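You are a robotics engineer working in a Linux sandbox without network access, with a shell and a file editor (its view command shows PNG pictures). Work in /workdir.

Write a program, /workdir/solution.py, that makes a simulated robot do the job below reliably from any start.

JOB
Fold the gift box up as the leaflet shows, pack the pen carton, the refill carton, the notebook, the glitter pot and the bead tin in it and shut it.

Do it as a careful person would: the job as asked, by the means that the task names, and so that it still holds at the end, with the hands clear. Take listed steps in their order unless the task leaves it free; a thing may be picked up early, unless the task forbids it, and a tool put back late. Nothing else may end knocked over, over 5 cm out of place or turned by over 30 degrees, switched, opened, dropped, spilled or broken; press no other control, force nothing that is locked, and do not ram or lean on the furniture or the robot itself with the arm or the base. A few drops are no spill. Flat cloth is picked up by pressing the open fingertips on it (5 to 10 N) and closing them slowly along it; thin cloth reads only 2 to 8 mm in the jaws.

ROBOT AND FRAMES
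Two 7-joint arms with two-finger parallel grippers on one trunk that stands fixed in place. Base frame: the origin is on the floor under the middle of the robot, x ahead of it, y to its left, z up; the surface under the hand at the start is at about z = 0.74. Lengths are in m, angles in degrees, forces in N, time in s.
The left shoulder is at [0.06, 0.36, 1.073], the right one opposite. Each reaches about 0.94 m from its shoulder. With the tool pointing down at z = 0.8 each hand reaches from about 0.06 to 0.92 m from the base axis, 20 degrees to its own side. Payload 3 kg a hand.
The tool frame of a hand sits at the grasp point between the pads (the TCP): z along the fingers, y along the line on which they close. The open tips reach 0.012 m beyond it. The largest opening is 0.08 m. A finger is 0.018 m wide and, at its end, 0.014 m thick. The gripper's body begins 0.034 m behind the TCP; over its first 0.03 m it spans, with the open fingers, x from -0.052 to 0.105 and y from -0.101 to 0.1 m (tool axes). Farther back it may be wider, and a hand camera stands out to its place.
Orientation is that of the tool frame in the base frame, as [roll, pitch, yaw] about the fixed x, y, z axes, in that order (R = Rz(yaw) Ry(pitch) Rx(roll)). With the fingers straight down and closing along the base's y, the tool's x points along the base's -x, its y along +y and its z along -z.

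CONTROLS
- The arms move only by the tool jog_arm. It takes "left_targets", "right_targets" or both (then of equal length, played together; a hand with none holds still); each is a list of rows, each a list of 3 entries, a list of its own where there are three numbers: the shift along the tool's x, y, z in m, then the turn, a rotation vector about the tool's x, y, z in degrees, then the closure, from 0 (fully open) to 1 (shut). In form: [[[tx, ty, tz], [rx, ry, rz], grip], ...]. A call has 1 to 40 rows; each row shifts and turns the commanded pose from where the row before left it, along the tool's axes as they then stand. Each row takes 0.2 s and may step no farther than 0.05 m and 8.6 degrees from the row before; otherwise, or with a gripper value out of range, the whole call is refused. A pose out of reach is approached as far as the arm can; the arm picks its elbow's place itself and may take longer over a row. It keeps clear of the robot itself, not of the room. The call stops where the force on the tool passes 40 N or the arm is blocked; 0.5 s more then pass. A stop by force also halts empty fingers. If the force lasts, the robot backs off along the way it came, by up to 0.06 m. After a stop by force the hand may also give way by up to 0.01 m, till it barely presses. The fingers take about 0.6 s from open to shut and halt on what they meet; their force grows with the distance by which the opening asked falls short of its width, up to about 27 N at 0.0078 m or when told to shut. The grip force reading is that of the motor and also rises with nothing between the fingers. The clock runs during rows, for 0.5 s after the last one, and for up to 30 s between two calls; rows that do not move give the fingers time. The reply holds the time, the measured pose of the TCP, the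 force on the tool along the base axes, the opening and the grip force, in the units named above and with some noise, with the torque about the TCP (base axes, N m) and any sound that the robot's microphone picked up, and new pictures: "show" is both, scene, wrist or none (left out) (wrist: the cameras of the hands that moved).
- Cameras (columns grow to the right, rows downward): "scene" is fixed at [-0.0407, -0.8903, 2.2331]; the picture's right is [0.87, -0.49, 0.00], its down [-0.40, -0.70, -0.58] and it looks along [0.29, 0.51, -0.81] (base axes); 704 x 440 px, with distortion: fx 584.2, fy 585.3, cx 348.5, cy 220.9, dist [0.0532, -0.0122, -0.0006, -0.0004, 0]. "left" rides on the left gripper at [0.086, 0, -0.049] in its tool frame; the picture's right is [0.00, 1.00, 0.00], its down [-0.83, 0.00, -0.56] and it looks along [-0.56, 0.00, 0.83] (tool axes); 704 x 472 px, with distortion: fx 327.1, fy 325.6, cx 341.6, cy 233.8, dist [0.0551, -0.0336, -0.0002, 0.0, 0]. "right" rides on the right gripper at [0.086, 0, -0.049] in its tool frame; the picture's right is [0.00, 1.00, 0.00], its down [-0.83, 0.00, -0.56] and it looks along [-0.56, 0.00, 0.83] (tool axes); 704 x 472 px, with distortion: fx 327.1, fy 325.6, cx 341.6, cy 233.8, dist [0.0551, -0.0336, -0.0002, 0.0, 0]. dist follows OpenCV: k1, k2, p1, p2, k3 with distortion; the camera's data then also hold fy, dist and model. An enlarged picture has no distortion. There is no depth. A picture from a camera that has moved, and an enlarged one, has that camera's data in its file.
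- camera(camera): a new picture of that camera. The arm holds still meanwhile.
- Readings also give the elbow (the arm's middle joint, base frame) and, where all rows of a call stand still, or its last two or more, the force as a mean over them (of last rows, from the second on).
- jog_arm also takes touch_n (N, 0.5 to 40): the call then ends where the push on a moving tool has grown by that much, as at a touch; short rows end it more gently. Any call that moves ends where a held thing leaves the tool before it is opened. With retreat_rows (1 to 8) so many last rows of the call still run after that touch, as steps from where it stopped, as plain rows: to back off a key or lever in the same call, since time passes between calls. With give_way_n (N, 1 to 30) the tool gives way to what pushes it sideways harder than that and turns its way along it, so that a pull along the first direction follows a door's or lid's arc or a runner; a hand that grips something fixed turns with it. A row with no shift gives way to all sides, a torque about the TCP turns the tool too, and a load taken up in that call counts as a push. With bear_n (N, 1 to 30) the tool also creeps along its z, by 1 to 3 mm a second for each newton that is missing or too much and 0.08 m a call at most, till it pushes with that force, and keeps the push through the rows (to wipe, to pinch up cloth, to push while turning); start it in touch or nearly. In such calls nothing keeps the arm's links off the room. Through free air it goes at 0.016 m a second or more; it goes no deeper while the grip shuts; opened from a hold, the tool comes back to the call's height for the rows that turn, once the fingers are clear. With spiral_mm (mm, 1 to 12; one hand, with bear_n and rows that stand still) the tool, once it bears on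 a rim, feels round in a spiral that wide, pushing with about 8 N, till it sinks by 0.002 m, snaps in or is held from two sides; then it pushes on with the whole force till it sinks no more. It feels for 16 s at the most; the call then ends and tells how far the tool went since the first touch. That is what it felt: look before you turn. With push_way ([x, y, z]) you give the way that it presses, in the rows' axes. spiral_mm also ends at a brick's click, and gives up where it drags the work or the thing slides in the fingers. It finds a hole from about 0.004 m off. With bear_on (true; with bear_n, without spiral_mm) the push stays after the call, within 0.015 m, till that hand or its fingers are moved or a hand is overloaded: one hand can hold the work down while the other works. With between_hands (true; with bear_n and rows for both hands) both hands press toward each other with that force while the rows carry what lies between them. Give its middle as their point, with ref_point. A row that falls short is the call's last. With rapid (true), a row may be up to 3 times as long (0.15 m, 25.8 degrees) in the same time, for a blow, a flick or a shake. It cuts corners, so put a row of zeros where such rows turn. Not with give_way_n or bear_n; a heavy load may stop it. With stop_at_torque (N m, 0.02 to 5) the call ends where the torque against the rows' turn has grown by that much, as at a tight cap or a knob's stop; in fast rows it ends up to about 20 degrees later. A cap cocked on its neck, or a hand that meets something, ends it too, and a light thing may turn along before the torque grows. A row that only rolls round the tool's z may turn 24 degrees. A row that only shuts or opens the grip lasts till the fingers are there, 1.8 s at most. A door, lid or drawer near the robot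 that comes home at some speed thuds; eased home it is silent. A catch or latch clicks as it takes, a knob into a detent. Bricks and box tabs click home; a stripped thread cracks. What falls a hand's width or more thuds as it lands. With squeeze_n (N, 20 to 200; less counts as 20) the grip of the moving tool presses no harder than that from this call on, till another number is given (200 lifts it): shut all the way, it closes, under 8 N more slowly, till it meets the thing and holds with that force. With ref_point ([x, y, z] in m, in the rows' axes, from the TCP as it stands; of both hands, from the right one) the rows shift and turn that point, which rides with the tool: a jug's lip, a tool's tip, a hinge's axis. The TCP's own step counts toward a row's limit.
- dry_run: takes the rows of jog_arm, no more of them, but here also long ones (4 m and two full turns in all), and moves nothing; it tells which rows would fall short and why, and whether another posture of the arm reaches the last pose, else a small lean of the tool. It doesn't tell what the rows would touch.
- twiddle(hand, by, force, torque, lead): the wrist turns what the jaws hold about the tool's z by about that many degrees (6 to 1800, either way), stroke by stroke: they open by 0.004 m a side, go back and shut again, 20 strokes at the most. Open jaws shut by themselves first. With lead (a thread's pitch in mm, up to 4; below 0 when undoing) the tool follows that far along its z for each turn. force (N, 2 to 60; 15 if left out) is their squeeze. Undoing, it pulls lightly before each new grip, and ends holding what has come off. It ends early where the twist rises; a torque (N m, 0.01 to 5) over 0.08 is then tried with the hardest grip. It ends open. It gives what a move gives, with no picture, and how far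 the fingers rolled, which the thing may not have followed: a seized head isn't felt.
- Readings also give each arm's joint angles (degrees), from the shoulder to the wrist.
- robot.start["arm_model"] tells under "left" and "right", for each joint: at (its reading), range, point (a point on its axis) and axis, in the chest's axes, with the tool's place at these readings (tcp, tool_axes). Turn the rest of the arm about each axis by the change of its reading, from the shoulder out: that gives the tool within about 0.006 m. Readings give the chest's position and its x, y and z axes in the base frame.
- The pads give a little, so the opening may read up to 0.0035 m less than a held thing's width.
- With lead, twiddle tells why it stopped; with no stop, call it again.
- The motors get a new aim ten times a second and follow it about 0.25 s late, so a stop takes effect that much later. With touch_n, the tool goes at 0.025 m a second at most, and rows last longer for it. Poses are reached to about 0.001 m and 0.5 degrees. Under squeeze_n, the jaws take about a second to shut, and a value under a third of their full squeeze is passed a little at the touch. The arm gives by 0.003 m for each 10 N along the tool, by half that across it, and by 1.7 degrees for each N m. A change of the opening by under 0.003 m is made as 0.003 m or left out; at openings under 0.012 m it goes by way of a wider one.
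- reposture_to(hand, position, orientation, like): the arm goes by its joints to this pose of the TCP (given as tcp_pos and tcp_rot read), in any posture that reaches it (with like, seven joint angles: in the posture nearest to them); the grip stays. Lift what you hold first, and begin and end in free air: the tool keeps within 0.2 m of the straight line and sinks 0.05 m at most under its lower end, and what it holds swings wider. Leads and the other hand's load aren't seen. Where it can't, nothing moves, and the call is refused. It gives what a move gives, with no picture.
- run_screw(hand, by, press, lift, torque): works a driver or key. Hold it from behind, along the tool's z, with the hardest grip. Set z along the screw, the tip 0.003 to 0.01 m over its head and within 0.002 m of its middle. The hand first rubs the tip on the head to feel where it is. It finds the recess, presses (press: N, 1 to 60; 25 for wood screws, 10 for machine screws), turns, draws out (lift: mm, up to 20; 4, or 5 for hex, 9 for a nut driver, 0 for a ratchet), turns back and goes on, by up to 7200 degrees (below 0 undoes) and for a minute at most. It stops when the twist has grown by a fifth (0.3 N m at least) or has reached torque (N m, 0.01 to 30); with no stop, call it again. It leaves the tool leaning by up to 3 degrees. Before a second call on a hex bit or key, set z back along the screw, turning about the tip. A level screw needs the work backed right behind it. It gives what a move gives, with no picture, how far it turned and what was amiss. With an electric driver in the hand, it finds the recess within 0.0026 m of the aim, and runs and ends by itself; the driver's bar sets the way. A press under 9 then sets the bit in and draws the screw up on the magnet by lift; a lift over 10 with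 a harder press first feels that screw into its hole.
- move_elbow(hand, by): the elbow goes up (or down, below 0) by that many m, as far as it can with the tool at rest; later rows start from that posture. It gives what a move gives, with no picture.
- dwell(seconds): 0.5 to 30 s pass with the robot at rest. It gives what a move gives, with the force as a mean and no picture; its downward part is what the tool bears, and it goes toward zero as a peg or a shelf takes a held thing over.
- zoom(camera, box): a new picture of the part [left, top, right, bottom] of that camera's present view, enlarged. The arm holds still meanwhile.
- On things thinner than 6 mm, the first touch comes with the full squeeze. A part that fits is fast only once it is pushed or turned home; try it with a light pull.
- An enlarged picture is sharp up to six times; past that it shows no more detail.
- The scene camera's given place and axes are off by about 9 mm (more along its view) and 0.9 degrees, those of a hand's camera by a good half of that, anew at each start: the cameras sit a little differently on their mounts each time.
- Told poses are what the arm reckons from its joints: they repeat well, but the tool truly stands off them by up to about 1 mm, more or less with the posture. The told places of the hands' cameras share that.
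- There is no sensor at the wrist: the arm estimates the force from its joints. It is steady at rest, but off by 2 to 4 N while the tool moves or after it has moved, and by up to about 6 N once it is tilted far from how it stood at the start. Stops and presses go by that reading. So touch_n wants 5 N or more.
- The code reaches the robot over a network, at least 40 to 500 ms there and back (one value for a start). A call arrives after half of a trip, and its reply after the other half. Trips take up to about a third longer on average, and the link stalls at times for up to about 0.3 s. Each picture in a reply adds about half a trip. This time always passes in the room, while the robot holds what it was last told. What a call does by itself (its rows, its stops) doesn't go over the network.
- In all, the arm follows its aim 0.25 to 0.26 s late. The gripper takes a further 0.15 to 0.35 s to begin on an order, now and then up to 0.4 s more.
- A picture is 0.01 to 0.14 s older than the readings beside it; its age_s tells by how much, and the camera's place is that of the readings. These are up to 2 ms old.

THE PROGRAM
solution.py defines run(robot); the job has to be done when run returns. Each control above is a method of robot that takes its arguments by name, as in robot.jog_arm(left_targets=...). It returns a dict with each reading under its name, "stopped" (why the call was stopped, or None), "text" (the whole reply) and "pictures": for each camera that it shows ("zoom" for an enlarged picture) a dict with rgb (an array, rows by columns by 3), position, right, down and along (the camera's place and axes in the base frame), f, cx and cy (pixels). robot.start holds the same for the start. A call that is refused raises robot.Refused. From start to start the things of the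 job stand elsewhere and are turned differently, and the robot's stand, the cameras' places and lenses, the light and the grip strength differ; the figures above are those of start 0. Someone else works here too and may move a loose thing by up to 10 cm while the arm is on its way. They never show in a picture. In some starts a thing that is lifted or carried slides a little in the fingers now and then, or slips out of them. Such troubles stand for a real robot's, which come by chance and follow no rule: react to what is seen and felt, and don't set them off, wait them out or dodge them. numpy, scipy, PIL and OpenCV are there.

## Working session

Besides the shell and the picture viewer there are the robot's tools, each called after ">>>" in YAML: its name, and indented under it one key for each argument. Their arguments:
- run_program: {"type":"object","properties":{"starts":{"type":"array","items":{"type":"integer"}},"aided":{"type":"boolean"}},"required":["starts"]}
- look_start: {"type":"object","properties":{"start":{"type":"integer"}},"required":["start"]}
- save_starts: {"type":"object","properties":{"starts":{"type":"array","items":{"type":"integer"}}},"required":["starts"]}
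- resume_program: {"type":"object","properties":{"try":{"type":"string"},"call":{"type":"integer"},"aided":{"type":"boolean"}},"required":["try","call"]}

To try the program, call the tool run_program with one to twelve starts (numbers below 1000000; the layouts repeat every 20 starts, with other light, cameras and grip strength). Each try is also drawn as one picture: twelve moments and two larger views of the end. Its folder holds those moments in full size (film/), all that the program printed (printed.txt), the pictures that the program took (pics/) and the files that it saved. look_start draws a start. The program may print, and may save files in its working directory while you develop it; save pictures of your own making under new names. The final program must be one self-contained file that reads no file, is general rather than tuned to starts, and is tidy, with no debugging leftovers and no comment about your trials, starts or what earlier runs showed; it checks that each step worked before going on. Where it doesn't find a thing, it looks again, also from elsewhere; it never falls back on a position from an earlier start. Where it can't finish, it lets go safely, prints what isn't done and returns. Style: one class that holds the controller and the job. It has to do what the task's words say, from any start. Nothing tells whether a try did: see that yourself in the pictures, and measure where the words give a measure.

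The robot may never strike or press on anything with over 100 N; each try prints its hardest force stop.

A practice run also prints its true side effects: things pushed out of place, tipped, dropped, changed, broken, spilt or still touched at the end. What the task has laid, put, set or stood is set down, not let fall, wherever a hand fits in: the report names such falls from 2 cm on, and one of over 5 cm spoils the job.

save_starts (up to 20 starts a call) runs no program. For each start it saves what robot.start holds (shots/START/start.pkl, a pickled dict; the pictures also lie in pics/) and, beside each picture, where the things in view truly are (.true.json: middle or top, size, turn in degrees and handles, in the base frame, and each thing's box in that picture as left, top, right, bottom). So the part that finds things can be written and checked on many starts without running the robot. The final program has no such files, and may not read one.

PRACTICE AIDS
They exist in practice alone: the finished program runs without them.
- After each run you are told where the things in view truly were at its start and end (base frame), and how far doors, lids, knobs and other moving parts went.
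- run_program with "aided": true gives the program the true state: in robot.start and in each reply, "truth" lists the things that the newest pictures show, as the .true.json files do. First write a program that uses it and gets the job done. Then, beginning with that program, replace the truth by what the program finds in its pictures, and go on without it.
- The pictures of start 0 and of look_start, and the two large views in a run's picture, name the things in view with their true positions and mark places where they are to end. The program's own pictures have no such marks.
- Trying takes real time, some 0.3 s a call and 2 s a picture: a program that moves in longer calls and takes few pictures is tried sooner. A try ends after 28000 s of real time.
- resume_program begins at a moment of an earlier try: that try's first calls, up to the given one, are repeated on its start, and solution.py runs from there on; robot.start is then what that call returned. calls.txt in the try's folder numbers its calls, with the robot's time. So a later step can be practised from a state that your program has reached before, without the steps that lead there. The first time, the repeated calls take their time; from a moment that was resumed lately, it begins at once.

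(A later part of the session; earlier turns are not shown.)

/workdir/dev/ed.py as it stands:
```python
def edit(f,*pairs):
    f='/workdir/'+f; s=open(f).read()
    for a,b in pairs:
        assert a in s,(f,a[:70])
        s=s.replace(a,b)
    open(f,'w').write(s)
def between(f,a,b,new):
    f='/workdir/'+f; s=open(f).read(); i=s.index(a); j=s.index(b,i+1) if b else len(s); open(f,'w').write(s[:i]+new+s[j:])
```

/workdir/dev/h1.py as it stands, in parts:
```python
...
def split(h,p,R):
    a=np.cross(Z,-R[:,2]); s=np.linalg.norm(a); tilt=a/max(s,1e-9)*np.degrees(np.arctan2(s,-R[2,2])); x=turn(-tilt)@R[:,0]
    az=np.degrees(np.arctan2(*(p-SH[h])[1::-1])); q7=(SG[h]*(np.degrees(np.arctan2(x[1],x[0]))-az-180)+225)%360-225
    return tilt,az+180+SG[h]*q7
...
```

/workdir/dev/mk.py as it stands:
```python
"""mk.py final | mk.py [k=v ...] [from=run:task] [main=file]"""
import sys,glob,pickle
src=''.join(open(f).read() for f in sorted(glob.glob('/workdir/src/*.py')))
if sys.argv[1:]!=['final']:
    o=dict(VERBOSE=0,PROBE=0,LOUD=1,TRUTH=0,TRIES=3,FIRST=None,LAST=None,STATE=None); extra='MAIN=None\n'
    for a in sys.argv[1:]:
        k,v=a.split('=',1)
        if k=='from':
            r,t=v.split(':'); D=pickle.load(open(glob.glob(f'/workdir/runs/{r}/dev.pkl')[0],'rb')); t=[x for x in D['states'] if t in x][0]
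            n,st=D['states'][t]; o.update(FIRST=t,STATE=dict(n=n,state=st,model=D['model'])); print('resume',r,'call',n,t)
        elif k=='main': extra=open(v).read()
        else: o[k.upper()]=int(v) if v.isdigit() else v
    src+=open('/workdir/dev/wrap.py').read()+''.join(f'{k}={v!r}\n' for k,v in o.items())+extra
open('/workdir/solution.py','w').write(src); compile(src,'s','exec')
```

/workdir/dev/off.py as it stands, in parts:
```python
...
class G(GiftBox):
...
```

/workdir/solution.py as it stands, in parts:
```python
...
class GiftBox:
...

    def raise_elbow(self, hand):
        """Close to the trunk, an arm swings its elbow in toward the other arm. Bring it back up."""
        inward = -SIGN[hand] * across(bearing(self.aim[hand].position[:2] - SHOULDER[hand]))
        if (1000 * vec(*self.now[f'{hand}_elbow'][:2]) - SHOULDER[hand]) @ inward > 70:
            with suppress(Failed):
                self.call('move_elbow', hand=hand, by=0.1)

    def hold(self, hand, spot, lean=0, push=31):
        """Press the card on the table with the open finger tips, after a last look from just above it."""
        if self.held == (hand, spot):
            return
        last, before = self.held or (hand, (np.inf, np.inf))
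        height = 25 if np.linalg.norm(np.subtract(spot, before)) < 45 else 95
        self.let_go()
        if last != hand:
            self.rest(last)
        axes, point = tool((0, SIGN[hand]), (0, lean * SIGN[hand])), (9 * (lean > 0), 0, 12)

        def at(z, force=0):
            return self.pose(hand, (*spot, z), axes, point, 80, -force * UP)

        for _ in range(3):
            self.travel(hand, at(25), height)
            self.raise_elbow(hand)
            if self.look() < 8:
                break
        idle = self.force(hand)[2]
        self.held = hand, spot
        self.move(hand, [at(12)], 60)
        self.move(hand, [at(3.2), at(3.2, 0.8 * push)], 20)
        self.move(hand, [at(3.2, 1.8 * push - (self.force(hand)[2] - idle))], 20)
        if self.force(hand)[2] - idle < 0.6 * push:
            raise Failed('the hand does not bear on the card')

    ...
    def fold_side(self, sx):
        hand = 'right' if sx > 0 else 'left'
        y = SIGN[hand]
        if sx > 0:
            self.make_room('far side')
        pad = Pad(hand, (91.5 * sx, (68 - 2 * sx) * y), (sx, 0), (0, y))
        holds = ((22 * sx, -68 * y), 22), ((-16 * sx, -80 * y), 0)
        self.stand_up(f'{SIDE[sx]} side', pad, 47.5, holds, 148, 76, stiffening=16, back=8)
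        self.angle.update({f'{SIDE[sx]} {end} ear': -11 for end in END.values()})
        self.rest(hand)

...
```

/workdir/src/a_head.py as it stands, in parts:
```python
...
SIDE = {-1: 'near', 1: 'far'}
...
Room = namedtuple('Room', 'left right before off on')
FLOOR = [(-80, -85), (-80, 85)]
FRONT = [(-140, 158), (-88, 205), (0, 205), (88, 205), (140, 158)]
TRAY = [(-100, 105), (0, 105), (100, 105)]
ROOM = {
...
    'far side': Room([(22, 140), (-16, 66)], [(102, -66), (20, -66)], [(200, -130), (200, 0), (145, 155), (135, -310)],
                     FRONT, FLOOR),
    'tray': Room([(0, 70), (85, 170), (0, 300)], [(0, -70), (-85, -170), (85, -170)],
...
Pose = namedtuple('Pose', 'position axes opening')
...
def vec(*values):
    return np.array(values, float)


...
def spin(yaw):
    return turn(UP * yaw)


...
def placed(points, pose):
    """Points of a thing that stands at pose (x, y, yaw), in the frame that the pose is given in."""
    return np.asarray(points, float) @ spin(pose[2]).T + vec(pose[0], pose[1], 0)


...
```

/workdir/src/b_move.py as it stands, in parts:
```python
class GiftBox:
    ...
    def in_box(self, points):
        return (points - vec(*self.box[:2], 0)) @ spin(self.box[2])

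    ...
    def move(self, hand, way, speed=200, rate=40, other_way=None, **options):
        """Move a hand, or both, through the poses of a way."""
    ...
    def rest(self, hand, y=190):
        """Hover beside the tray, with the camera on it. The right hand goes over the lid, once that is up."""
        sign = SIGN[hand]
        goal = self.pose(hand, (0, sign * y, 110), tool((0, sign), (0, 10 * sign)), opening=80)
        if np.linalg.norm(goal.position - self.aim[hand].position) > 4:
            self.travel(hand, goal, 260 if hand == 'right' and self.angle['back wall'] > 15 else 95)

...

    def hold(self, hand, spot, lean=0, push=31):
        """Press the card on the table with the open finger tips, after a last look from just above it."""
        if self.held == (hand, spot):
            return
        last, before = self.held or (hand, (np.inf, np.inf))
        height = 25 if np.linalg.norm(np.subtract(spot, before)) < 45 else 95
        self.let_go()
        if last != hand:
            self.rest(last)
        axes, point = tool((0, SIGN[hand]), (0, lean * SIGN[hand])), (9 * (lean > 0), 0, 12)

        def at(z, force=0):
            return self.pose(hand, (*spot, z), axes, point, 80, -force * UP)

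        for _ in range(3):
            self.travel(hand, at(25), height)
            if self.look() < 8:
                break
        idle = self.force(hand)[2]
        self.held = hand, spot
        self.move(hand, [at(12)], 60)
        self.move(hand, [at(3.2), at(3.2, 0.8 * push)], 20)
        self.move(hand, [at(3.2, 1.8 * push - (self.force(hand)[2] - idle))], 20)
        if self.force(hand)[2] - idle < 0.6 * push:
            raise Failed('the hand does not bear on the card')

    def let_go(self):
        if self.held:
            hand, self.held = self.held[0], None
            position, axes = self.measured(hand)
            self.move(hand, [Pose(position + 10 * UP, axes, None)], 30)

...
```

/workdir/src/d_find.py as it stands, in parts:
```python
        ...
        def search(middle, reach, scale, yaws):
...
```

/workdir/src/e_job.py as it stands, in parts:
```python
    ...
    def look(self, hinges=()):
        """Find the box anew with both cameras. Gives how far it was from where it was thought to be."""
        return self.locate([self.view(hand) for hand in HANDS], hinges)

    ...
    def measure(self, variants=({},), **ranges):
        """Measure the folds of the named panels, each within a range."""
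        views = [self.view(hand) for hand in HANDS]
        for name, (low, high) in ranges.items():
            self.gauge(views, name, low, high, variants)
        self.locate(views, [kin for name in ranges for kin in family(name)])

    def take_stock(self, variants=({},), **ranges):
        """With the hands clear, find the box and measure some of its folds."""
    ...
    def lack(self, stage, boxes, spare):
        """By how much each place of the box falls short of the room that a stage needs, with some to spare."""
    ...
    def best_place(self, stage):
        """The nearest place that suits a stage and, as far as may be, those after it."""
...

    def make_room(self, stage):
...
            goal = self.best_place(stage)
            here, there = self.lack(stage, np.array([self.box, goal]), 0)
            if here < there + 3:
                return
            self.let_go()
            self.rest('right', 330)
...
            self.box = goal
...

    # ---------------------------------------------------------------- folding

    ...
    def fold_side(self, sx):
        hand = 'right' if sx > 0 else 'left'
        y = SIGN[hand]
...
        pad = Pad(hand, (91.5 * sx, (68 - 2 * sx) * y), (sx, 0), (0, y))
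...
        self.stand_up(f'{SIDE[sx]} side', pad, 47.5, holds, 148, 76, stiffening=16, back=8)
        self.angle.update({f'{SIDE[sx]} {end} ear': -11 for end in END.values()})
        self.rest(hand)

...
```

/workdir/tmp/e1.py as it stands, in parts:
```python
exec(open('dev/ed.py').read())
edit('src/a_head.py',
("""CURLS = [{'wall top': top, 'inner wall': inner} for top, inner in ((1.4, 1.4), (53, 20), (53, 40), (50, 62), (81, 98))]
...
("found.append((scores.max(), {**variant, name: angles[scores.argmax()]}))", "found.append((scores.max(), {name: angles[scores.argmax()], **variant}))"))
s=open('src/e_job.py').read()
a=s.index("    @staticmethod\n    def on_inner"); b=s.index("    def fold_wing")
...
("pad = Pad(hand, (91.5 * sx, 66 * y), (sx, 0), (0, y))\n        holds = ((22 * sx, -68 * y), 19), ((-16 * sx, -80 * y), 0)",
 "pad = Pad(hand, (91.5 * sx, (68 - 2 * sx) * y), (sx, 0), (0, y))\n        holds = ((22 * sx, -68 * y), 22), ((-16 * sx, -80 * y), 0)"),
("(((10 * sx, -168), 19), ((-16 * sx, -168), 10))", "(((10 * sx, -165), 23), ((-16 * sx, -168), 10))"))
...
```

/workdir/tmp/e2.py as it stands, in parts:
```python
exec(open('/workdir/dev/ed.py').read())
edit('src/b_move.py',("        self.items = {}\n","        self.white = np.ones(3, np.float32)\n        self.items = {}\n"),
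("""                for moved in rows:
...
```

```bash
cd /workdir; python3 - <<'E'
exec(open('dev/ed.py').read())
between('src/b_move.py', "    def raise_elbow", "    def hold(", "")
edit('src/b_move.py', ("            self.raise_elbow(hand)\n", ""))
edit('src/a_head.py', ("ROOM = {\n", """ROOM = {
    'near side': Room([(-100, 70), (-20, 80)], [(-60, -150)], [(145, 155), (145, -100), (135, -310)], FRONT,
                      FLOOR + [(-155, 70)]),
"""))
between('src/e_job.py', "    def make_room", "    # ---------------------------------------------------------------- folding", '''    def make_room(self, stage):
        """Where a stage lacks room, slide the card to a better place under the finger tips."""
        for _ in range(2):
            goal = self.best_place(stage)
            here, there = self.lack(stage, np.array([self.box, goal]), 0)
            if here < there + 3:
                return
            self.let_go()
            self.rest('right', 330)
            self.hold('left', (0, 20), push=16)
            position, axes, _ = self.aim['left']
            self.move('left', [Pose(placed(self.in_box(position), goal), spin(goal[2] - self.box[2]) @ axes, None)], 60, 15)
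            self.box = goal
            self.take_stock()

''')
edit('src/e_job.py', ("""        if sx > 0:
            self.make_room('far side')
""", """        self.make_room(f'{SIDE[sx]} side')
"""),
("holds = ((22 * sx, -68 * y), 22), ((-16 * sx, -80 * y), 0)", "holds = ((22 * sx, -68 * y), 22), ((38, -80), 10) if sx < 0 else ((-16, 80), 0)"),
("""        self.look()
        self.measure(variants, **ranges)

    def overview""", """        self.look()
        if ranges:
            self.measure(variants, **ranges)

    def overview"""))
E
cat > tmp/p1.py <<'E'
exec(open('dev/off.py').read())
import re
L={}
for f in sorted(glob.glob('runs/*/log.txt')):
    s=int(f.split('start')[1].split('/')[0])
    for l in open(f):
        if l.startswith('  room'):
            g=lambda k: vec(*map(float,re.search(k+r' \[([^\]]*)\]',l).group(1).split()))
            try: L[s%20]=(g('box'),float(re.search(r'edge (\S+)',l).group(1)),g('board'),g('leaf'))
            except Exception: pass
pickle.dump(L,open('tmp/layouts.pkl','wb'))
for k in sorted(L):
    g=G(); g.box,g.table_edge,g.board,g.leaflet=L[k]; out='%2d %s e%d'%(k,g.box.round().astype(int),g.table_edge)
    for st in ROOM:
        goal=g.best_place(st); h,t=g.lack(st,np.array([g.box,goal]),0)
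        if h>=t+3: g.box=goal; out+=' | %s %d>%d %s'%(st[:6],h,t,goal.round().astype(int))
        elif h>1: out+=' | %s stay %d'%(st[:6],h)
    print(out)
E
python3 tmp/p1.py; python3 dev/mock.py | tail -2
```

```text
 0 [ 577 -105  -32] e318 | near s 5>0 [ 537 -105  -12]
 1 [ 478 -152   -1] e216 | near s 5>0 [ 448 -132   -2] | far si 34>0 [ 398 -152   -2] | tray 60>0 [ 438 -142    5] | far wi 61>0 [ 408 -182   -2] | near w 38>0 [ 488 -112   -2] | lid 53>0 [ 428 -112   -2]
 2 [555 -29 -14] e318 | tray 30>0 [525 -79  -2]
 3 [ 533 -169   -6] e368 | far wi 28>0 [533 -99  -2]
 4 [ 477 -218   20] e268 | near s 96>0 [ 457 -218   -2] | far si stay 2 | tray 4>0 [ 467 -228   -2] | far wi 73>0 [ 457 -168  -10] | near w 36>0 [ 477 -118    0]
 5 [ 570 -150  -14] e318 | near s 3>0 [ 530 -120  -12]
 6 [ 492 -173   16] e316 | near s 33>0 [ 492 -133   -5]
 7 [ 590 -209   -8] e316 | near s stay 1 | far si 68>0 [ 520 -119   -8]
 8 [ 529 -112  -16] e268 | far si 9>0 [489 -82  -5]
 9 [522 -38  21] e316 | near s 49>0 [522 -38  -2]
10 [ 577 -201   -2] e418 | far wi 108>0 [577 -71  -2] | near w stay 1
11 [559 -74  11] e416 | near s 27>0 [589 -54  -8] | far si 6>0 [559 -24  -2] | near w 9>0 [589 -24  -2]
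12 [ 646 -118  -22] e416 | tray 39>0 [576 -58  -2]
13 [584 -46 -32] e416 | near s 4>0 [604 -36  -8]
14 [ 666 -145   -9] e416 | far si 20>0 [556 -95  -2] | tray stay 1 | near w 14>0 [596 -15  -2]
15 [ 411 -128   12] e268 | near s 31>0 [ 431 -158    2] | far si 45>0 [ 381 -208   -2] | tray 81>0 [ 431 -258    5] | far wi 80>0 [ 411 -178   -2] | near w 38>0 [ 451 -138    2] | lid 45>0 [ 391 -138   -2]
16 [ 464 -148   -7] e316 | tray 5>0 [ 484 -148   -2] | near w 3>0 [ 494 -108   -2]
17 [ 554 -162   17] e318 | near s 35>0 [ 514 -122  -10]
19 [ 359 -163    6] e216 | near s 55>0 [ 419 -153    2] | far si 35>0 [ 379 -213   -2] | tray 82>0 [ 429 -273    5] | far wi 94>0 [ 409 -183   -2] | near w 37>0 [ 449 -143    2] | lid 50>0 [ 389 -163   -2]
fold the far side 102 59 | Not done: fold the far side, fold the back ears, fold the front ears, fold the front wall, fold the far wing, fold the near wing, fold the flap, raise the lid, pack the pen carton, pack the refill carton, pack the notebook, pack the glitter pot, pack the bead tin, check the order, shut the lid.
146.2000000000001
```

```bash
cd /workdir; cat dev/mock.py; python3 dev/mock.py | tail -12 | cut -c1-400
```

```text
exec(open('/workdir/dev/off.py').read())
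class Robot:
    class Refused(Exception): pass
    def __init__(s):
        s.start=pickle.load(open('/workdir/shots/8/start.pkl','rb')); s.t=0; s.n=0; s.S={k:v for k,v in s.start.items() if k!='pictures'}; s.obj=None
        s.P={h:(vec(*s.S[h+'_tcp_pos']),Rotation.from_euler('xyz',s.S[h+'_tcp_rot'],degrees=True).as_matrix()) for h in HANDS}
    def rep(s): s.n+=1; s.t+=.2; return dict(s.S,stopped=None,text='click',time_s=s.t)
    def jog_arm(s,left_targets=None,right_targets=None,**o):
        for h,rows in(('left',left_targets),('right',right_targets)):
            if not rows: continue
            assert len(rows)<=40; p,R=s.P[h]; json.dumps(rows)
            for a,b,g in rows:
                assert np.linalg.norm(a)<=.05+1e-9 and np.linalg.norm(b)<=8.6 and 0<=g<=1,(a,b,g); p=p+R@a; R=R@turn(b)
            s.P[h]=p,R; s.S[h+'_tcp_pos']=list(p); s.S[h+'_tcp_rot']=list(Rotation.from_matrix(R).as_euler('xyz',degrees=True))
            z=(p+R@vec(0,0,.012))[2]*1000-740; s.S[h+'_wrist_force']=[0,0,30*(z<3)]; s.S[h+'_width']=max(.08*(1-g),s.obj or .003); n=len(rows)
        s.t+=.2*n+.5; return s.rep()
    def dwell(s,seconds): s.t+=seconds; return s.rep()
class M(GiftBox):
    def view(s,h): s.robot.rep()
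    def find_white(s,v): pass
    def fit(s,*a,**k): pass
    def agreement(s,*a): return 100,1
    def seek_box(s,*a): s.box=vec(529,-111,-16)
    def find_room(s,v): s.table_edge=268; s.board=vec(434,322,68); s.leaflet=vec(740,-30,-12)
    def gauge(s,v,n,a,b,w): s.angle[n]={'flap':67,'front wall':47 if b==60 else 89.5,'back wall':89 if s.angle['lid']>80 else 37,'lid':91}.get(n,90) if b>50 else 15
    def find_item(s,n,v,m,r,f,y=None):
        if r==190 and n not in s.items: return 2,vec(440,220+50*list(ITEMS).index(n),-22)
        return 2,vec(*m)
    def pick(s,n): s.robot.obj=ITEMS[n][0][1]/1000; super().pick(n)
    def attempt(s,t,*a):
        t0=s.robot.t; r=super().attempt(t,*a); print(t,s.robot.n,round(s.robot.t-t0),end=' | '); return r
r=Robot(); M(r).run(); print(r.t)
find the card 19 36 | fold the near side 51 50 | To fold the far side has failed: the hand does not bear on the card.
To fold the far side has failed: the hand does not bear on the card.
To fold the far side has failed: the hand does not bear on the card.
To fold the far side has failed: the hand does not bear on the card.
fold the far side 102 59 | Not done: fold the far side, fold the back ears, fold the front ears, fold the front wall, fold the far wing, fold the near wing, fold the flap, raise the lid, pack the pen carton, pack the refill carton, pack the notebook, pack the glitter pot, pack the bead tin, check the order, shut the lid.
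146.2000000000001
```

```bash
cd /workdir; sed -i "s/self.hold('left', (0, 20), push=16)/self.hold('left', (0, 20), push=18)/" src/e_job.py; sed -i "s/'front wall':47 if b==60 else 89.5/'front wall':47 if len(w)==1 else 89.5/; s/.get(n,90) if b>50 else 15/.get(n,90) if b>55 else 15/" dev/mock.py; python3 dev/mock.py | tail -3 | cut -c1-600; python3 dev/mk.py truth=0 probe=1 loud=0
```

```text
find the card 19 36 | fold the near side 51 50 | fold the far side 97 68 | fold the back ears 115 37 | fold the front ears 136 41 | fold the front wall 174 67 | fold the far wing 205 50 | fold the near wing 237 48 | fold the flap 262 43 | raise the lid 283 48 | pack the pen carton 303 31 | pack the refill carton 321 28 | pack the notebook 334 22 | pack the glitter pot 347 22 | pack the bead tin 360 23 | check the order 362 3 | shut the lid 395 59 | The box is folded, packed and shut.
675.6000000000015
```

>>> run_program:
  starts: [99,81,84,95,86,89,91,93,80,92]
  aided: true

```text
start 99: the program ran to its end; ended at 122 s after 74 calls; force stops 4, the hardest at 40 N; side effects: none; picture: runs/097_start99/film.png
truly, at the start (base frame, m): gift box middle [0.36, -0.163, 0.741], turned -174.0 degrees; pen carton middle [0.435, 0.168, 0.768], turned 96.0 degrees; gift box inside top [0.36, -0.165, 0.743], turned -174.0 degrees; refill carton middle [0.493, 0.167, 0.766], turned 99.0 degrees; notebook middle [0.591, 0.142, 0.766], turned 102.0 degrees; glitter pot middle [0.553, 0.231, 0.767], turned 98.0 degrees; bead tin middle [0.627, 0.241, 0.767], turned 98.0 degrees; gift box leaflet middle [0.701, -0.288, 0.873], turned -84.0 degrees; gift box left side middle [0.475, -0.151, 0.741], turned to 0.0 degrees (shut 90.0, open 0.0); order board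 middle [0.539, 0.183, 0.749], turned 98.0 degrees; gift box left front ear middle [0.462, -0.03, 0.741], turned to -0.0 degrees (shut 90.0, open 0.0); gift box left back ear middle [0.487, -0.271, 0.741], turned to 0.0 degrees (shut 90.0, open 0.0); gift box front wall middle [0.347, -0.043, 0.741], turned to -0.0 degrees (shut 90.0, open 0.0); gift box wall top middle [0.344, -0.016, 0.741], turned to -0.0 degrees (shut 90.0, open 0.0); gift box back wall middle [0.372, -0.283, 0.741], turned to -0.0 degrees (shut 90.0, open 0.0); gift box inner wall middle [0.342, 0.011, 0.741], turned to 0.0 degrees (shut 90.0, open 0.0)
truly, at the end (base frame, m): gift box middle [0.371, -0.164, 0.741], turned -175.0 degrees; pen carton middle [0.435, 0.168, 0.768], turned 96.0 degrees; gift box inside top [0.371, -0.166, 0.743], turned -175.0 degrees; refill carton middle [0.493, 0.167, 0.766], turned 99.0 degrees; notebook middle [0.591, 0.142, 0.766], turned 102.0 degrees; glitter pot middle [0.553, 0.231, 0.767], turned 98.0 degrees; bead tin middle [0.627, 0.241, 0.767], turned 98.0 degrees; gift box front wall middle [0.361, -0.044, 0.742], turned to 0.0 degrees (shut 90.0, open 0.0); gift box left side middle [0.486, -0.154, 0.742], turned to 0.1 degrees (shut 90.0, open 0.0); gift box right side middle [0.256, -0.174, 0.742], turned to 0.2 degrees (shut 90.0, open 0.0); gift box wall top middle [0.359, -0.017, 0.742], turned to -0.0 degrees (shut 90.0, open 0.0); gift box back wall middle [0.381, -0.285, 0.742], turned to 0.1 degrees (shut 90.0, open 0.0); gift box left front ear middle [0.476, -0.033, 0.742], turned to 0.1 degrees (shut 90.0, open 0.0); gift box inner wall middle [0.356, 0.01, 0.742], turned to -0.0 degrees (shut 90.0, open 0.0); gift box right front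 ear middle [0.246, -0.052, 0.742], turned to 0.0 degrees (shut 90.0, open 0.0); gift box left back ear middle [0.496, -0.274, 0.742], turned to 0.1 degrees (shut 90.0, open 0.0)
truly, parts that move: gift box left side turns from 90 (shut) to 0 (open) degrees: 0 at the start, 0 to 0.1 on the way, 0.1 at the end; gift box left front ear turns from 90 (shut) to 0 (open) degrees: -0 at the start, -0 to 0.1 on the way, 0.1 at the end; gift box left back ear turns from 90 (shut) to 0 (open) degrees: 0 at the start, 0 to 0.1 on the way, 0.1 at the end; gift box front wall turns from 90 (shut) to 0 (open) degrees: -0 at the start, -0 to -0 on the way, 0 at the end; gift box wall top turns from 90 (shut) to 0 (open) degrees: -0 at the start, -0 to -0 on the way, -0 at the end; gift box back wall turns from 90 (shut) to 0 (open) degrees: -0 at the start, -0 to 0.1 on the way, 0.1 at the end; gift box inner wall turns from 90 (shut) to 0 (open) degrees: 0 at the start, 0 to 0 on the way, -0 at the end; gift box right side turns from 90 (shut) to 0 (open) degrees: 0 at the start, 0 to 0.2 on the way, 0.2 at the end
To fold the near side has failed: stopped in row 3 (left hand): the force on the tool passed its limit at 40 N (the readings are from after the stop); the commanded pose is now the measured one.
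To fold the near side has failed: stopped in row 2 (left hand): the force on the tool passed its limit at 40 N (the readings are from after the stop); the commanded pose is now the measured one.
To fold the near side has failed: stopped in row 3 (left hand): the force on the tool passed its limit at 40 N (the readings are from after the stop); the commanded pose is now the measured one.
To fold the near side has failed: stopped in row 3 (left hand): the force on the tool passed its limit at 40 N (the readings are from after the stop); the commanded pose is now the measured one.
Not done: fold the near side, fold the far side, fold the back ears, fold the front ears, fold the front wall, fold the far wing, fold the near wing, fold the flap, raise the lid, pack the pen carton, pack the refill carton, pack the notebook, pack the glitter pot, pack the bead tin, check the order, shut the lid.
end 269 MB 74 122 rt 224

start 81: the program ran to its end; ended at 208 s after 138 calls; force stops 5, the hardest at 40 N; side effects: none; picture: runs/097_start81/film.png
truly, at the start (base frame, m): gift box middle [0.478, -0.153, 0.741], turned 180.0 degrees; pen carton middle [0.537, 0.231, 0.768], turned -85.0 degrees; gift box inside top [0.478, -0.154, 0.743], turned 180.0 degrees; refill carton middle [0.479, 0.234, 0.766], turned -82.0 degrees; notebook middle [0.382, 0.261, 0.766], turned -79.0 degrees; glitter pot middle [0.418, 0.172, 0.767], turned -83.0 degrees; bead tin middle [0.343, 0.163, 0.767], turned -83.0 degrees; gift box front wall middle [0.479, -0.032, 0.741], turned to -0.0 degrees (shut 90.0, open 0.0); gift box wall top middle [0.479, -0.004, 0.741], turned to -0.0 degrees (shut 90.0, open 0.0); gift box inner wall middle [0.48, 0.022,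 0.741], turned to 0.0 degrees (shut 90.0, open 0.0); order board middle [0.432, 0.219, 0.749], turned -83.0 degrees; gift box right front ear middle [0.364, -0.029, 0.741], turned to -0.0 degrees (shut 90.0, open 0.0); gift box left front ear middle [0.595, -0.031, 0.741], turned to -0.0 degrees (shut 90.0, open 0.0); gift box right side middle [0.363, -0.152, 0.741], turned to 0.0 degrees (shut 90.0, open 0.0); gift box left side middle [0.594, -0.154, 0.741], turned to 0.0 degrees (shut 90.0, open 0.0); gift box leaflet middle [0.713, -0.212, 0.873], turned -93.0 degrees
truly, at the end (base frame, m): gift box middle [0.453, -0.15, 0.741], turned 180.0 degrees; pen carton middle [0.537, 0.231, 0.768], turned -85.0 degrees; gift box inside top [0.453, -0.152, 0.743], turned 180.0 degrees; refill carton middle [0.479, 0.234, 0.766], turned -82.0 degrees; notebook middle [0.382, 0.261, 0.766], turned -79.0 degrees; glitter pot middle [0.418, 0.172, 0.767], turned -83.0 degrees; bead tin middle [0.343, 0.163, 0.767], turned -83.0 degrees; gift box right side middle [0.359, -0.149, 0.766], turned to 84.7 degrees (shut 90.0, open 0.0); gift box front wall middle [0.454, -0.029, 0.742], turned to 0.0 degrees (shut 90.0, open 0.0); gift box left side middle [0.569, -0.151, 0.742], turned to 0.2 degrees (shut 90.0, open 0.0); gift box right front ear middle [0.354, -0.028, 0.765], turned to -11.7 degrees (shut 90.0, open 0.0); gift box wall top middle [0.454, -0.002, 0.742], turned to 0.0 degrees (shut 90.0, open 0.0); gift box back wall middle [0.452, -0.271, 0.741], turned to -0.0 degrees (shut 90.0, open 0.0); gift box left front ear middle [0.569, -0.028, 0.742], turned to 0.0 degrees (shut 90.0, open 0.0); gift box inner wall middle [0.454, 0.025, 0.742], turned to 0.0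 degrees (shut 90.0, open 0.0); gift box right back ear middle [0.353, -0.269, 0.765], turned to -11.7 degrees (shut 90.0, open 0.0)
truly, parts that move: gift box front wall turns from 90 (shut) to 0 (open) degrees: -0 at the start, -0 to 0.1 on the way, 0 at the end; gift box wall top turns from 90 (shut) to 0 (open) degrees: -0 at the start, -0 to -0 on the way, 0 at the end; gift box inner wall turns from 90 (shut) to 0 (open) degrees: 0 at the start, 0 to 0 on the way, 0 at the end; gift box right front ear turns from 90 (shut) to 0 (open) degrees: -0 at the start, -27.9 to -0 on the way, -11.7 at the end; gift box left front ear turns from 90 (shut) to 0 (open) degrees: -0 at the start, -0 to -0 on the way, 0 at the end; gift box right side turns from 90 (shut) to 0 (open) degrees: 0 at the start, 0 to 146.2 on the way, 84.7 at the end; gift box left side turns from 90 (shut) to 0 (open) degrees: 0 at the start, 0 to 0.2 on the way, 0.2 at the end; gift box back wall turns from 90 (shut) to 0 (open) degrees: -0 at the start, -0 to 0.3 on the way, -0 at the end
To fold the near side has failed: stopped in row 4 (left hand): the force on the tool passed its limit at 40 N (the readings are from after the stop); the commanded pose is now the measured one.
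To fold the far side has failed: stopped in row 3 (left hand): the force on the tool passed its limit at 40 N (the readings are from after the stop); the commanded pose is now the measured one.
To fold the far side has failed: stopped in row 3 (left hand): the force on the tool passed its limit at 40 N (the readings are from after the stop); the commanded pose is now the measured one.
To fold the far side has failed: stopped in row 3 (left hand): the force on the tool passed its limit at 40 N (the readings are from after the stop); the commanded pose is now the measured one.
To fold the far side has failed: stopped in row 3 (left hand): the force on the tool passed its limit at 40 N (the readings are from after the stop); the commanded pose is now the measured one.
Not done: fold the far side, fold the back ears, fold the front ears, fold the front wall, fold the far wing, fold the near wing, fold the flap, raise the lid, pack the pen carton, pack the refill carton, pack the notebook, pack the glitter pot, pack the bead tin, check the order, shut the lid.
end 269 MB 138 207 rt 390

start 84: the program ran to its end; ended at 388 s after 249 calls; force stops 5, the hardest at 40 N; side effects: none; picture: runs/097_start84/film.png
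truly, at the start (base frame, m): gift box middle [0.477, -0.219, 0.741], turned -160.0 degrees; pen carton middle [0.563, 0.202, 0.768], turned -63.0 degrees; gift box inside top [0.477, -0.22, 0.743], turned -160.0 degrees; refill carton middle [0.509, 0.184, 0.766], turned -61.0 degrees; notebook middle [0.409, 0.172, 0.766], turned -57.0 degrees; glitter pot middle [0.476, 0.103, 0.767], turned -61.0 degrees; bead tin middle [0.41, 0.066, 0.767], turned -61.0 degrees; gift box left side middle [0.585, -0.179, 0.741], turned to 0.0 degrees (shut 90.0, open 0.0); gift box front wall middle [0.435, -0.105, 0.741], turned to -0.0 degrees (shut 90.0, open 0.0); gift box left front ear middle [0.543, -0.064, 0.741], turned to -0.0 degrees (shut 90.0, open 0.0); gift box wall top middle [0.425, -0.08, 0.741], turned to -0.0 degrees (shut 90.0, open 0.0); gift box inner wall middle [0.416, -0.054, 0.741], turned to 0.0 degrees (shut 90.0, open 0.0); gift box back wall middle [0.519, -0.332, 0.741], turned to -0.0 degrees (shut 90.0, open 0.0); gift box right side middle [0.368, -0.259, 0.741], turned to 0.0 degrees (shut 90.0, open 0.0); gift box left back ear middle [0.627, -0.291, 0.741], turned to 0.0 degrees (shut 90.0, open 0.0); gift box right front ear middle [0.326, -0.144, 0.741], turned to -0.0 degrees (shut 90.0, open 0.0)
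truly, at the end (base frame, m): gift box middle [0.462, -0.221, 0.741], turned -176.0 degrees; pen carton middle [0.563, 0.202, 0.768], turned -63.0 degrees; gift box inside top [0.462, -0.222, 0.743], turned -176.0 degrees; refill carton middle [0.509, 0.184, 0.766], turned -61.0 degrees; notebook middle [0.409, 0.172, 0.766], turned -57.0 degrees; glitter pot middle [0.476, 0.103, 0.767], turned -61.0 degrees; bead tin middle [0.41, 0.066, 0.767], turned -61.0 degrees; gift box left side middle [0.555, -0.213, 0.766], turned to 84.9 degrees (shut 90.0, open 0.0); gift box right side middle [0.368, -0.228, 0.766], turned to 84.5 degrees (shut 90.0, open 0.0); gift box front wall middle [0.453, -0.1, 0.742], turned to 0.0 degrees (shut 90.0, open 0.0); gift box right front ear middle [0.353, -0.107, 0.765], turned to -11.5 degrees (shut 90.0, open 0.0); gift box wall top middle [0.451, -0.073, 0.742], turned to -0.0 degrees (shut 90.0, open 0.0); gift box back wall middle [0.471, -0.341, 0.741], turned to 0.0 degrees (shut 90.0, open 0.0); gift box left back ear middle [0.57, -0.332, 0.765], turned to -12.4 degrees (shut 90.0, open 0.0); gift box right back ear middle [0.372, -0.348, 0.765], turned to -11.5 degrees (shut 90.0, open 0.0); gift box inner wall middle [0.449, -0.046, 0.742], turned to -0.0 degrees (shut 90.0, open 0.0)
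truly, parts that move: gift box left side turns from 90 (shut) to 0 (open) degrees: 0 at the start, 0 to 147 on the way, 84.9 at the end; gift box front wall turns from 90 (shut) to 0 (open) degrees: -0 at the start, -0 to 0.2 on the way, 0 at the end; gift box left front ear turns from 90 (shut) to 0 (open) degrees: -0 at the start, -28.6 to -0 on the way, -12.4 at the end; gift box wall top turns from 90 (shut) to 0 (open) degrees: -0 at the start, -0 to -0 on the way, -0 at the end; gift box inner wall turns from 90 (shut) to 0 (open) degrees: 0 at the start, 0 to 0 on the way, -0 at the end; gift box back wall turns from 90 (shut) to 0 (open) degrees: -0 at the start, -0 to 0.3 on the way, 0 at the end; gift box right side turns from 90 (shut) to 0 (open) degrees: 0 at the start, 0 to 146.6 on the way, 84.5 at the end; gift box left back ear turns from 90 (shut) to 0 (open) degrees: 0 at the start, -28.6 to 0.2 on the way, -12.4 at the end
To fold the near side has failed: stopped in row 4 (left hand): the force on the tool passed its limit at 40 N (the readings are from after the stop); the commanded pose is now the measured one.
To fold the back ears has failed: stopped in row 3 (left hand): the force on the tool passed its limit at 40 N (the readings are from after the stop); the commanded pose is now the measured one.
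To fold the back ears has failed: stopped in row 3 (left hand): the force on the tool passed its limit at 40 N (the readings are from after the stop); the commanded pose is now the measured one.
To fold the back ears has failed: stopped in row 4 (left hand): the force on the tool passed its limit at 40 N (the readings are from after the stop); the commanded pose is now the measured one.
To fold the back ears has failed: stopped in row 3 (left hand): the force on the tool passed its limit at 40 N (the readings are from after the stop); the commanded pose is now the measured one.
Not done: fold the back ears, fold the front ears, fold the front wall, fold the far wing, fold the near wing, fold the flap, raise the lid, pack the pen carton, pack the refill carton, pack the notebook, pack the glitter pot, pack the bead tin, check the order, shut the lid.
end 270 MB 249 388 rt 714

start 95: the program ran to its end; ended at 128 s after 74 calls; force stops 4, the hardest at 40 N; side effects: none; picture: runs/097_start95/film.png
truly, at the start (base frame, m): gift box middle [0.41, -0.128, 0.741], turned -168.0 degrees; pen carton middle [0.436, 0.179, 0.768], turned 97.0 degrees; gift box inside top [0.41, -0.13, 0.743], turned -168.0 degrees; refill carton middle [0.494, 0.178, 0.766], turned 99.0 degrees; notebook middle [0.591, 0.154, 0.766], turned 103.0 degrees; glitter pot middle [0.552, 0.243, 0.767], turned 99.0 degrees; bead tin middle [0.627, 0.254, 0.767], turned 99.0 degrees; gift box leaflet middle [0.697, -0.218, 0.873], turned -85.0 degrees; order board middle [0.54, 0.195, 0.749], turned 99.0 degrees; gift box left back ear middle [0.548, -0.222, 0.741], turned to 0.0 degrees (shut 90.0, open 0.0); gift box left side middle [0.523, -0.104, 0.741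], turned to 0.0 degrees (shut 90.0, open 0.0); gift box left lid wing middle [0.562, -0.341, 0.741], turned to 0.0 degrees (shut 90.0, open 0.0); gift box back wall middle [0.435, -0.246, 0.741], turned to -0.0 degrees (shut 90.0, open 0.0); gift box lid middle [0.458, -0.359, 0.741], turned to 0.0 degrees (shut 90.0, open 0.0); gift box left front ear middle [0.498, 0.016, 0.741], turned to -0.0 degrees (shut 90.0, open 0.0); gift box front wall middle [0.386, -0.01, 0.741], turned to -0.0 degrees (shut 90.0, open 0.0)
truly, at the end (base frame, m): gift box middle [0.413, -0.132, 0.741], turned -169.0 degrees; pen carton middle [0.436, 0.179, 0.768], turned 97.0 degrees; gift box inside top [0.413, -0.134, 0.743], turned -169.0 degrees; refill carton middle [0.494, 0.178, 0.766], turned 99.0 degrees; notebook middle [0.591, 0.154, 0.766], turned 103.0 degrees; glitter pot middle [0.552, 0.243, 0.767], turned 99.0 degrees; bead tin middle [0.627, 0.254, 0.767], turned 99.0 degrees; gift box front wall middle [0.39, -0.013, 0.742], turned to 0.0 degrees (shut 90.0, open 0.0); gift box left side middle [0.527, -0.111, 0.742], turned to 0.1 degrees (shut 90.0, open 0.0); gift box right side middle [0.299, -0.154, 0.742], turned to 0.2 degrees (shut 90.0, open 0.0); gift box wall top middle [0.385, 0.013, 0.742], turned to -0.0 degrees (shut 90.0, open 0.0); gift box back wall middle [0.436, -0.251, 0.742], turned to 0.0 degrees (shut 90.0, open 0.0); gift box left front ear middle [0.504, 0.01, 0.742], turned to 0.0 degrees (shut 90.0, open 0.0); gift box right front ear middle [0.277, -0.033, 0.742], turned to 0.0 degrees (shut 90.0, open 0.0); gift box inner wall middle [0.38, 0.04, 0.742], turned to -0.0 degrees (shut 90.0, open 0.0); gift box left back ear middle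 [0.549, -0.229, 0.742], turned to 0.1 degrees (shut 90.0, open 0.0)
truly, parts that move: gift box left back ear turns from 90 (shut) to 0 (open) degrees: 0 at the start, 0 to 0.1 on the way, 0.1 at the end; gift box left side turns from 90 (shut) to 0 (open) degrees: 0 at the start, 0 to 0.1 on the way, 0.1 at the end; gift box left lid wing turns from 90 (shut) to 0 (open) degrees: 0 at the start, 0 to 0 on the way, 0 at the end; gift box back wall turns from 90 (shut) to 0 (open) degrees: -0 at the start, -0 to -0 on the way, 0 at the end; gift box lid turns from 90 (shut) to 0 (open) degrees: 0 at the start, 0 to 0 on the way, -0 at the end; gift box left front ear turns from 90 (shut) to 0 (open) degrees: -0 at the start, -0 to -0 on the way, 0 at the end; gift box front wall turns from 90 (shut) to 0 (open) degrees: -0 at the start, -0 to -0 on the way, 0 at the end; gift box inner wall turns from 90 (shut) to 0 (open) degrees: 0 at the start, 0 to 0 on the way, -0 at the end
To fold the near side has failed: stopped in row 2 (left hand): the force on the tool passed its limit at 40 N (the readings are from after the stop); the commanded pose is now the measured one.
To fold the near side has failed: stopped in row 2 (left hand): the force on the tool passed its limit at 40 N (the readings are from after the stop); the commanded pose is now the measured one.
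To fold the near side has failed: stopped in row 2 (left hand): the force on the tool passed its limit at 40 N (the readings are from after the stop); the commanded pose is now the measured one.
To fold the near side has failed: stopped in row 2 (left hand): the force on the tool passed its limit at 40 N (the readings are from after the stop); the commanded pose is now the measured one.
Not done: fold the near side, fold the far side, fold the back ears, fold the front ears, fold the front wall, fold the far wing, fold the near wing, fold the flap, raise the lid, pack the pen carton, pack the refill carton, pack the notebook, pack the glitter pot, pack the bead tin, check the order, shut the lid.
end 270 MB 74 128 rt 228

start 86: the program ran to its end; ended at 1011 s after 637 calls; force stops 1, the hardest at 40 N; side effects: none; picture: runs/097_start86/film.png
truly, at the start (base frame, m): gift box middle [0.492, -0.172, 0.741], turned -164.0 degrees; pen carton middle [0.641, 0.163, 0.768], turned -160.0 degrees; gift box inside top [0.493, -0.174, 0.743], turned -164.0 degrees; refill carton middle [0.628, 0.22, 0.766], turned -157.0 degrees; notebook middle [0.628, 0.32, 0.766], turned -154.0 degrees; glitter pot middle [0.552, 0.262, 0.767], turned -158.0 degrees; bead tin middle [0.523, 0.331, 0.767], turned -158.0 degrees; order board middle [0.601, 0.26, 0.749], turned -158.0 degrees; gift box left side middle [0.603, -0.14, 0.741], turned to 0.0 degrees (shut 90.0, open 0.0); gift box left back ear middle [0.636, -0.256, 0.741], turned to 0.0 degrees (shut 90.0, open 0.0); gift box back wall middle [0.526, -0.288, 0.741], turned to -0.0 degrees (shut 90.0, open 0.0); gift box left front ear middle [0.57, -0.022, 0.741], turned to -0.0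 degrees (shut 90.0, open 0.0); gift box inner wall middle [0.444, -0.004, 0.741], turned to 0.0 degrees (shut 90.0, open 0.0); gift box front wall middle [0.459, -0.056, 0.741], turned to -0.0 degrees (shut 90.0, open 0.0); gift box wall top middle [0.451, -0.03, 0.741], turned to -0.0 degrees (shut 90.0, open 0.0); gift box left lid wing middle [0.66, -0.373, 0.741], turned to 0.0 degrees (shut 90.0, open 0.0)
truly, at the end (base frame, m): gift box middle [0.49, -0.114, 0.741], turned -177.0 degrees; gift box wall top middle [0.484, -0.021, 0.79], turned to 88.2 degrees (shut 90.0, open 0.0); gift box front wall middle [0.484, -0.017, 0.766], turned to 89.4 degrees (shut 90.0, open 0.0); gift box inner wall middle [0.484, -0.024, 0.766], turned to 90.9 degrees (shut 90.0, open 0.0); gift box lid flap middle [0.485, -0.029, 0.77], turned to 87.0 degrees (shut 90.0, open 0.0); gift box lid middle [0.49, -0.121, 0.79], turned to 92.6 degrees (shut 90.0, open 0.0); gift box right lid wing middle [0.404, -0.123, 0.771], turned to 91.8 degrees (shut 90.0, open 0.0); gift box left lid wing middle [0.576, -0.113, 0.771], turned to 91.4 degrees (shut 90.0, open 0.0); gift box right side middle [0.398, -0.12, 0.766], turned to 89.2 degrees (shut 90.0, open 0.0); gift box left side middle [0.581, -0.108, 0.766], turned to 89.2 degrees (shut 90.0, open 0.0); order board middle [0.601, 0.26, 0.749], turned -158.0 degrees; gift box back wall middle [0.496, -0.212, 0.766], turned to 87.4 degrees (shut 90.0, open 0.0); gift box leaflet middle [0.902, -0.041, 0.873], turned -92.0 degrees
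truly, parts that move: gift box left side turns from 90 (shut) to 0 (open) degrees: 0 at the start, 0 to 146.6 on the way, 89.2 at the end; gift box left back ear turns from 90 (shut) to 0 (open) degrees: 0 at the start, -27.9 to 155.1 on the way, 89.4 at the end; gift box back wall turns from 90 (shut) to 0 (open) degrees: -0 at the start, -0.2 to 90.5 on the way, 87.4 at the end; gift box left front ear turns from 90 (shut) to 0 (open) degrees: -0 at the start, -27.9 to 156.1 on the way, 89.6 at the end; gift box inner wall turns from 90 (shut) to 0 (open) degrees: 0 at the start, 0 to 105.6 on the way, 90.9 at the end; gift box front wall turns from 90 (shut) to 0 (open) degrees: -0 at the start, -0 to 90 on the way, 89.4 at the end; gift box wall top turns from 90 (shut) to 0 (open) degrees: -0 at the start, -0 to 88.6 on the way, 88.2 at the end; gift box left lid wing turns from 90 (shut) to 0 (open) degrees: 0 at the start, 0 to 156.7 on the way, 91.4 at the end
To fold the far side has failed: stopped in row 6 (left hand): the force on the tool passed its limit at 40 N (the readings are from after the stop); the commanded pose is now the measured one.
The box is folded, packed and shut.
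end 269 MB 637 1011 rt 1794

start 89: the program ran to its end; ended at 303 s after 221 calls; force stops 4, the hardest at 40 N; side effects: none; picture: runs/097_start89/film.png
truly, at the start (base frame, m): gift box middle [0.523, -0.038, 0.741], turned -159.0 degrees; pen carton middle [0.573, 0.33, 0.768], turned -94.0 degrees; gift box inside top [0.524, -0.039, 0.743], turned -159.0 degrees; refill carton middle [0.517, 0.342, 0.766], turned -91.0 degrees; notebook middle [0.425, 0.383, 0.766], turned -88.0 degrees; glitter pot middle [0.447, 0.29, 0.767], turned -92.0 degrees; bead tin middle [0.372, 0.292, 0.767], turned -92.0 degrees; gift box leaflet middle [0.832, 0.019, 0.873], turned -73.0 degrees; gift box left side middle [0.631, 0.004, 0.741], turned to 0.0 degrees (shut 90.0, open 0.0); gift box left back ear middle [0.675, -0.108, 0.741], turned to 0.0 degrees (shut 90.0, open 0.0); gift box left front ear middle [0.586, 0.118, 0.741], turned to -0.0 degrees (shut 90.0, open 0.0); gift box back wall middle [0.567, -0.15, 0.741], turned to -0.0 degrees (shut 90.0, open 0.0); gift box front wall middle [0.479, 0.075, 0.741], turned to -0.0 degrees (shut 90.0, open 0.0); gift box wall top middle [0.469, 0.1, 0.741], turned to -0.0 degrees (shut 90.0, open 0.0); gift box left lid wing middle [0.709, -0.222, 0.741], turned to 0.0 degrees (shut 90.0, open 0.0); gift box inner wall middle [0.46, 0.125, 0.741], turned to 0.0 degrees (shut 90.0, open 0.0)
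truly, at the end (base frame, m): gift box middle [0.535, -0.057, 0.741], turned -171.0 degrees; pen carton middle [0.573, 0.33, 0.768], turned -94.0 degrees; gift box inside top [0.535, -0.058, 0.743], turned -171.0 degrees; refill carton middle [0.517, 0.342, 0.766], turned -91.0 degrees; notebook middle [0.425, 0.383, 0.766], turned -88.0 degrees; glitter pot middle [0.447, 0.29, 0.767], turned -92.0 degrees; bead tin middle [0.372, 0.292, 0.767], turned -92.0 degrees; gift box right side middle [0.442, -0.071, 0.766], turned to 84.0 degrees (shut 90.0, open 0.0); gift box front wall middle [0.517, 0.063, 0.742], turned to 0.0 degrees (shut 90.0, open 0.0); gift box left side middle [0.649, -0.039, 0.742], turned to 0.1 degrees (shut 90.0, open 0.0); gift box right front ear middle [0.418, 0.049, 0.765], turned to -10.3 degrees (shut 90.0, open 0.0); gift box wall top middle [0.512, 0.09, 0.742], turned to -0.0 degrees (shut 90.0, open 0.0); gift box back wall middle [0.553, -0.176, 0.742], turned to 0.1 degrees (shut 90.0, open 0.0); gift box right back ear middle [0.456, -0.19, 0.765], turned to -10.3 degrees (shut 90.0, open 0.0); gift box left front ear middle [0.63, 0.082, 0.742], turned to 0.0 degrees (shut 90.0, open 0.0); gift box inner wall middle [0.508, 0.116, 0.742], turned to -0.0 degrees (shut 90.0, open 0.0)
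truly, parts that move: gift box left side turns from 90 (shut) to 0 (open) degrees: 0 at the start, 0 to 0.2 on the way, 0.1 at the end; gift box left back ear turns from 90 (shut) to 0 (open) degrees: 0 at the start, 0 to 0.2 on the way, 0.2 at the end; gift box left front ear turns from 90 (shut) to 0 (open) degrees: -0 at the start, -0 to -0 on the way, 0 at the end; gift box back wall turns from 90 (shut) to 0 (open) degrees: -0 at the start, -0 to 0.2 on the way, 0.1 at the end; gift box front wall turns from 90 (shut) to 0 (open) degrees: -0 at the start, -0 to -0 on the way, 0 at the end; gift box wall top turns from 90 (shut) to 0 (open) degrees: -0 at the start, -0 to -0 on the way, -0 at the end; gift box left lid wing turns from 90 (shut) to 0 (open) degrees: 0 at the start, 0 to 0.1 on the way, 0.1 at the end; gift box inner wall turns from 90 (shut) to 0 (open) degrees: 0 at the start, 0 to 0 on the way, -0 at the end
To fold the far side has failed: stopped in row 5 (left hand): the force on the tool passed its limit at 40 N (the readings are from after the stop); the commanded pose is now the measured one.
To fold the far side has failed: stopped in row 4 (left hand): the force on the tool passed its limit at 40 N (the readings are from after the stop); the commanded pose is now the measured one.
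To fold the far side has failed: stopped in row 5 (left hand): the force on the tool passed its limit at 40 N (the readings are from after the stop); the commanded pose is now the measured one.
To fold the far side has failed: stopped in row 5 (left hand): the force on the tool passed its limit at 40 N (the readings are from after the stop); the commanded pose is now the measured one.
Not done: fold the far side, fold the back ears, fold the front ears, fold the front wall, fold the far wing, fold the near wing, fold the flap, raise the lid, pack the pen carton, pack the refill carton, pack the notebook, pack the glitter pot, pack the bead tin, check the order, shut the lid.
end 269 MB 221 303 rt 542

start 91: the program ran to its end; ended at 900 s after 661 calls; force stops 3, the hardest at 40 N; side effects: none; picture: runs/097_start91/film.png
truly, at the start (base frame, m): gift box middle [0.559, -0.073, 0.741], turned -169.0 degrees; pen carton middle [0.821, 0.299, 0.768], turned -127.0 degrees; gift box inside top [0.559, -0.075, 0.743], turned -169.0 degrees; refill carton middle [0.78, 0.339, 0.766], turned -124.0 degrees; notebook middle [0.726, 0.423, 0.766], turned -121.0 degrees; glitter pot middle [0.693, 0.333, 0.767], turned -125.0 degrees; bead tin middle [0.632, 0.376, 0.767], turned -125.0 degrees; gift box left front ear middle [0.65, 0.068, 0.741], turned to -0.0 degrees (shut 90.0, open 0.0); gift box left side middle [0.673, -0.052, 0.741], turned to 0.0 degrees (shut 90.0, open 0.0); gift box front wall middle [0.536, 0.045, 0.741], turned to -0.0 degrees (shut 90.0, open 0.0); gift box wall top middle [0.531, 0.072, 0.741], turned to -0.0 degrees (shut 90.0, open 0.0); gift box inner wall middle [0.526, 0.099, 0.741], turned to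 0.0 degrees (shut 90.0, open 0.0); gift box leaflet middle [0.876, -0.053, 0.873], turned -96.0 degrees; gift box left back ear middle [0.695, -0.17, 0.741], turned to 0.0 degrees (shut 90.0, open 0.0); gift box right front ear middle [0.423, 0.025, 0.741], turned to -0.0 degrees (shut 90.0, open 0.0); gift box back wall middle [0.581, -0.192, 0.741], turned to -0.0 degrees (shut 90.0, open 0.0)
truly, at the end (base frame, m): gift box middle [0.555, -0.021, 0.741], turned -179.0 degrees; gift box wall top middle [0.553, 0.072, 0.79], turned to 81.3 degrees (shut 90.0, open 0.0); gift box front wall middle [0.553, 0.075, 0.766], turned to 89.5 degrees (shut 90.0, open 0.0); gift box inner wall middle [0.553, 0.068, 0.767], turned to 97.8 degrees (shut 90.0, open 0.0); gift box lid flap middle [0.554, 0.064, 0.771], turned to 87.2 degrees (shut 90.0, open 0.0); gift box lid middle [0.555, -0.029, 0.79], turned to 92.4 degrees (shut 90.0, open 0.0); gift box right lid wing middle [0.468, -0.027, 0.771], turned to 89.8 degrees (shut 90.0, open 0.0); gift box left lid wing middle [0.642, -0.024, 0.771], turned to 90.7 degrees (shut 90.0, open 0.0); gift box right side middle [0.463, -0.023, 0.766], turned to 89.2 degrees (shut 90.0, open 0.0); gift box left side middle [0.647, -0.02, 0.766], turned to 89.2 degrees (shut 90.0, open 0.0); gift box back wall middle [0.557, -0.119, 0.766], turned to 87.3 degrees (shut 90.0, open 0.0); gift box right back ear middle [0.492, -0.116, 0.766], turned to 89.4 degrees (shut 90.0, open 0.0); order board middle [0.735, 0.358, 0.749], turned -125.0 degrees; gift box leaflet middle [0.876, -0.053, 0.873], turned -96.0 degrees
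truly, parts that move: gift box left front ear turns from 90 (shut) to 0 (open) degrees: -0 at the start, -27.9 to 154.8 on the way, 89.6 at the end; gift box left side turns from 90 (shut) to 0 (open) degrees: 0 at the start, 0 to 146.6 on the way, 89.2 at the end; gift box front wall turns from 90 (shut) to 0 (open) degrees: -0 at the start, -0 to 89.9 on the way, 89.5 at the end; gift box wall top turns from 90 (shut) to 0 (open) degrees: -0 at the start, -0 to 82.3 on the way, 81.3 at the end; gift box inner wall turns from 90 (shut) to 0 (open) degrees: 0 at the start, 0 to 106.9 on the way, 97.8 at the end; gift box left back ear turns from 90 (shut) to 0 (open) degrees: 0 at the start, -27.9 to 153.3 on the way, 89.3 at the end; gift box right front ear turns from 90 (shut) to 0 (open) degrees: -0 at the start, -26.4 to 152.4 on the way, 89.6 at the end; gift box back wall turns from 90 (shut) to 0 (open) degrees: -0 at the start, -0.2 to 90.5 on the way, 87.3 at the end
To fold the near side has failed: stopped in row 3 (left hand): the force on the tool passed its limit at 40 N (the readings are from after the stop); the commanded pose is now the measured one.
To fold the near side has failed: stopped in row 3 (left hand): the force on the tool passed its limit at 40 N (the readings are from after the stop); the commanded pose is now the measured one.
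To fold the near side has failed: stopped in row 4 (left hand): the force on the tool passed its limit at 40 N (the readings are from after the stop); the commanded pose is now the measured one.
The box is folded, packed and shut.
end 269 MB 661 900 rt 1699

start 93: the program ran to its end; ended at 1144 s after 731 calls; force stops 1, the hardest at 40 N; side effects: none; picture: runs/097_start93/film.png
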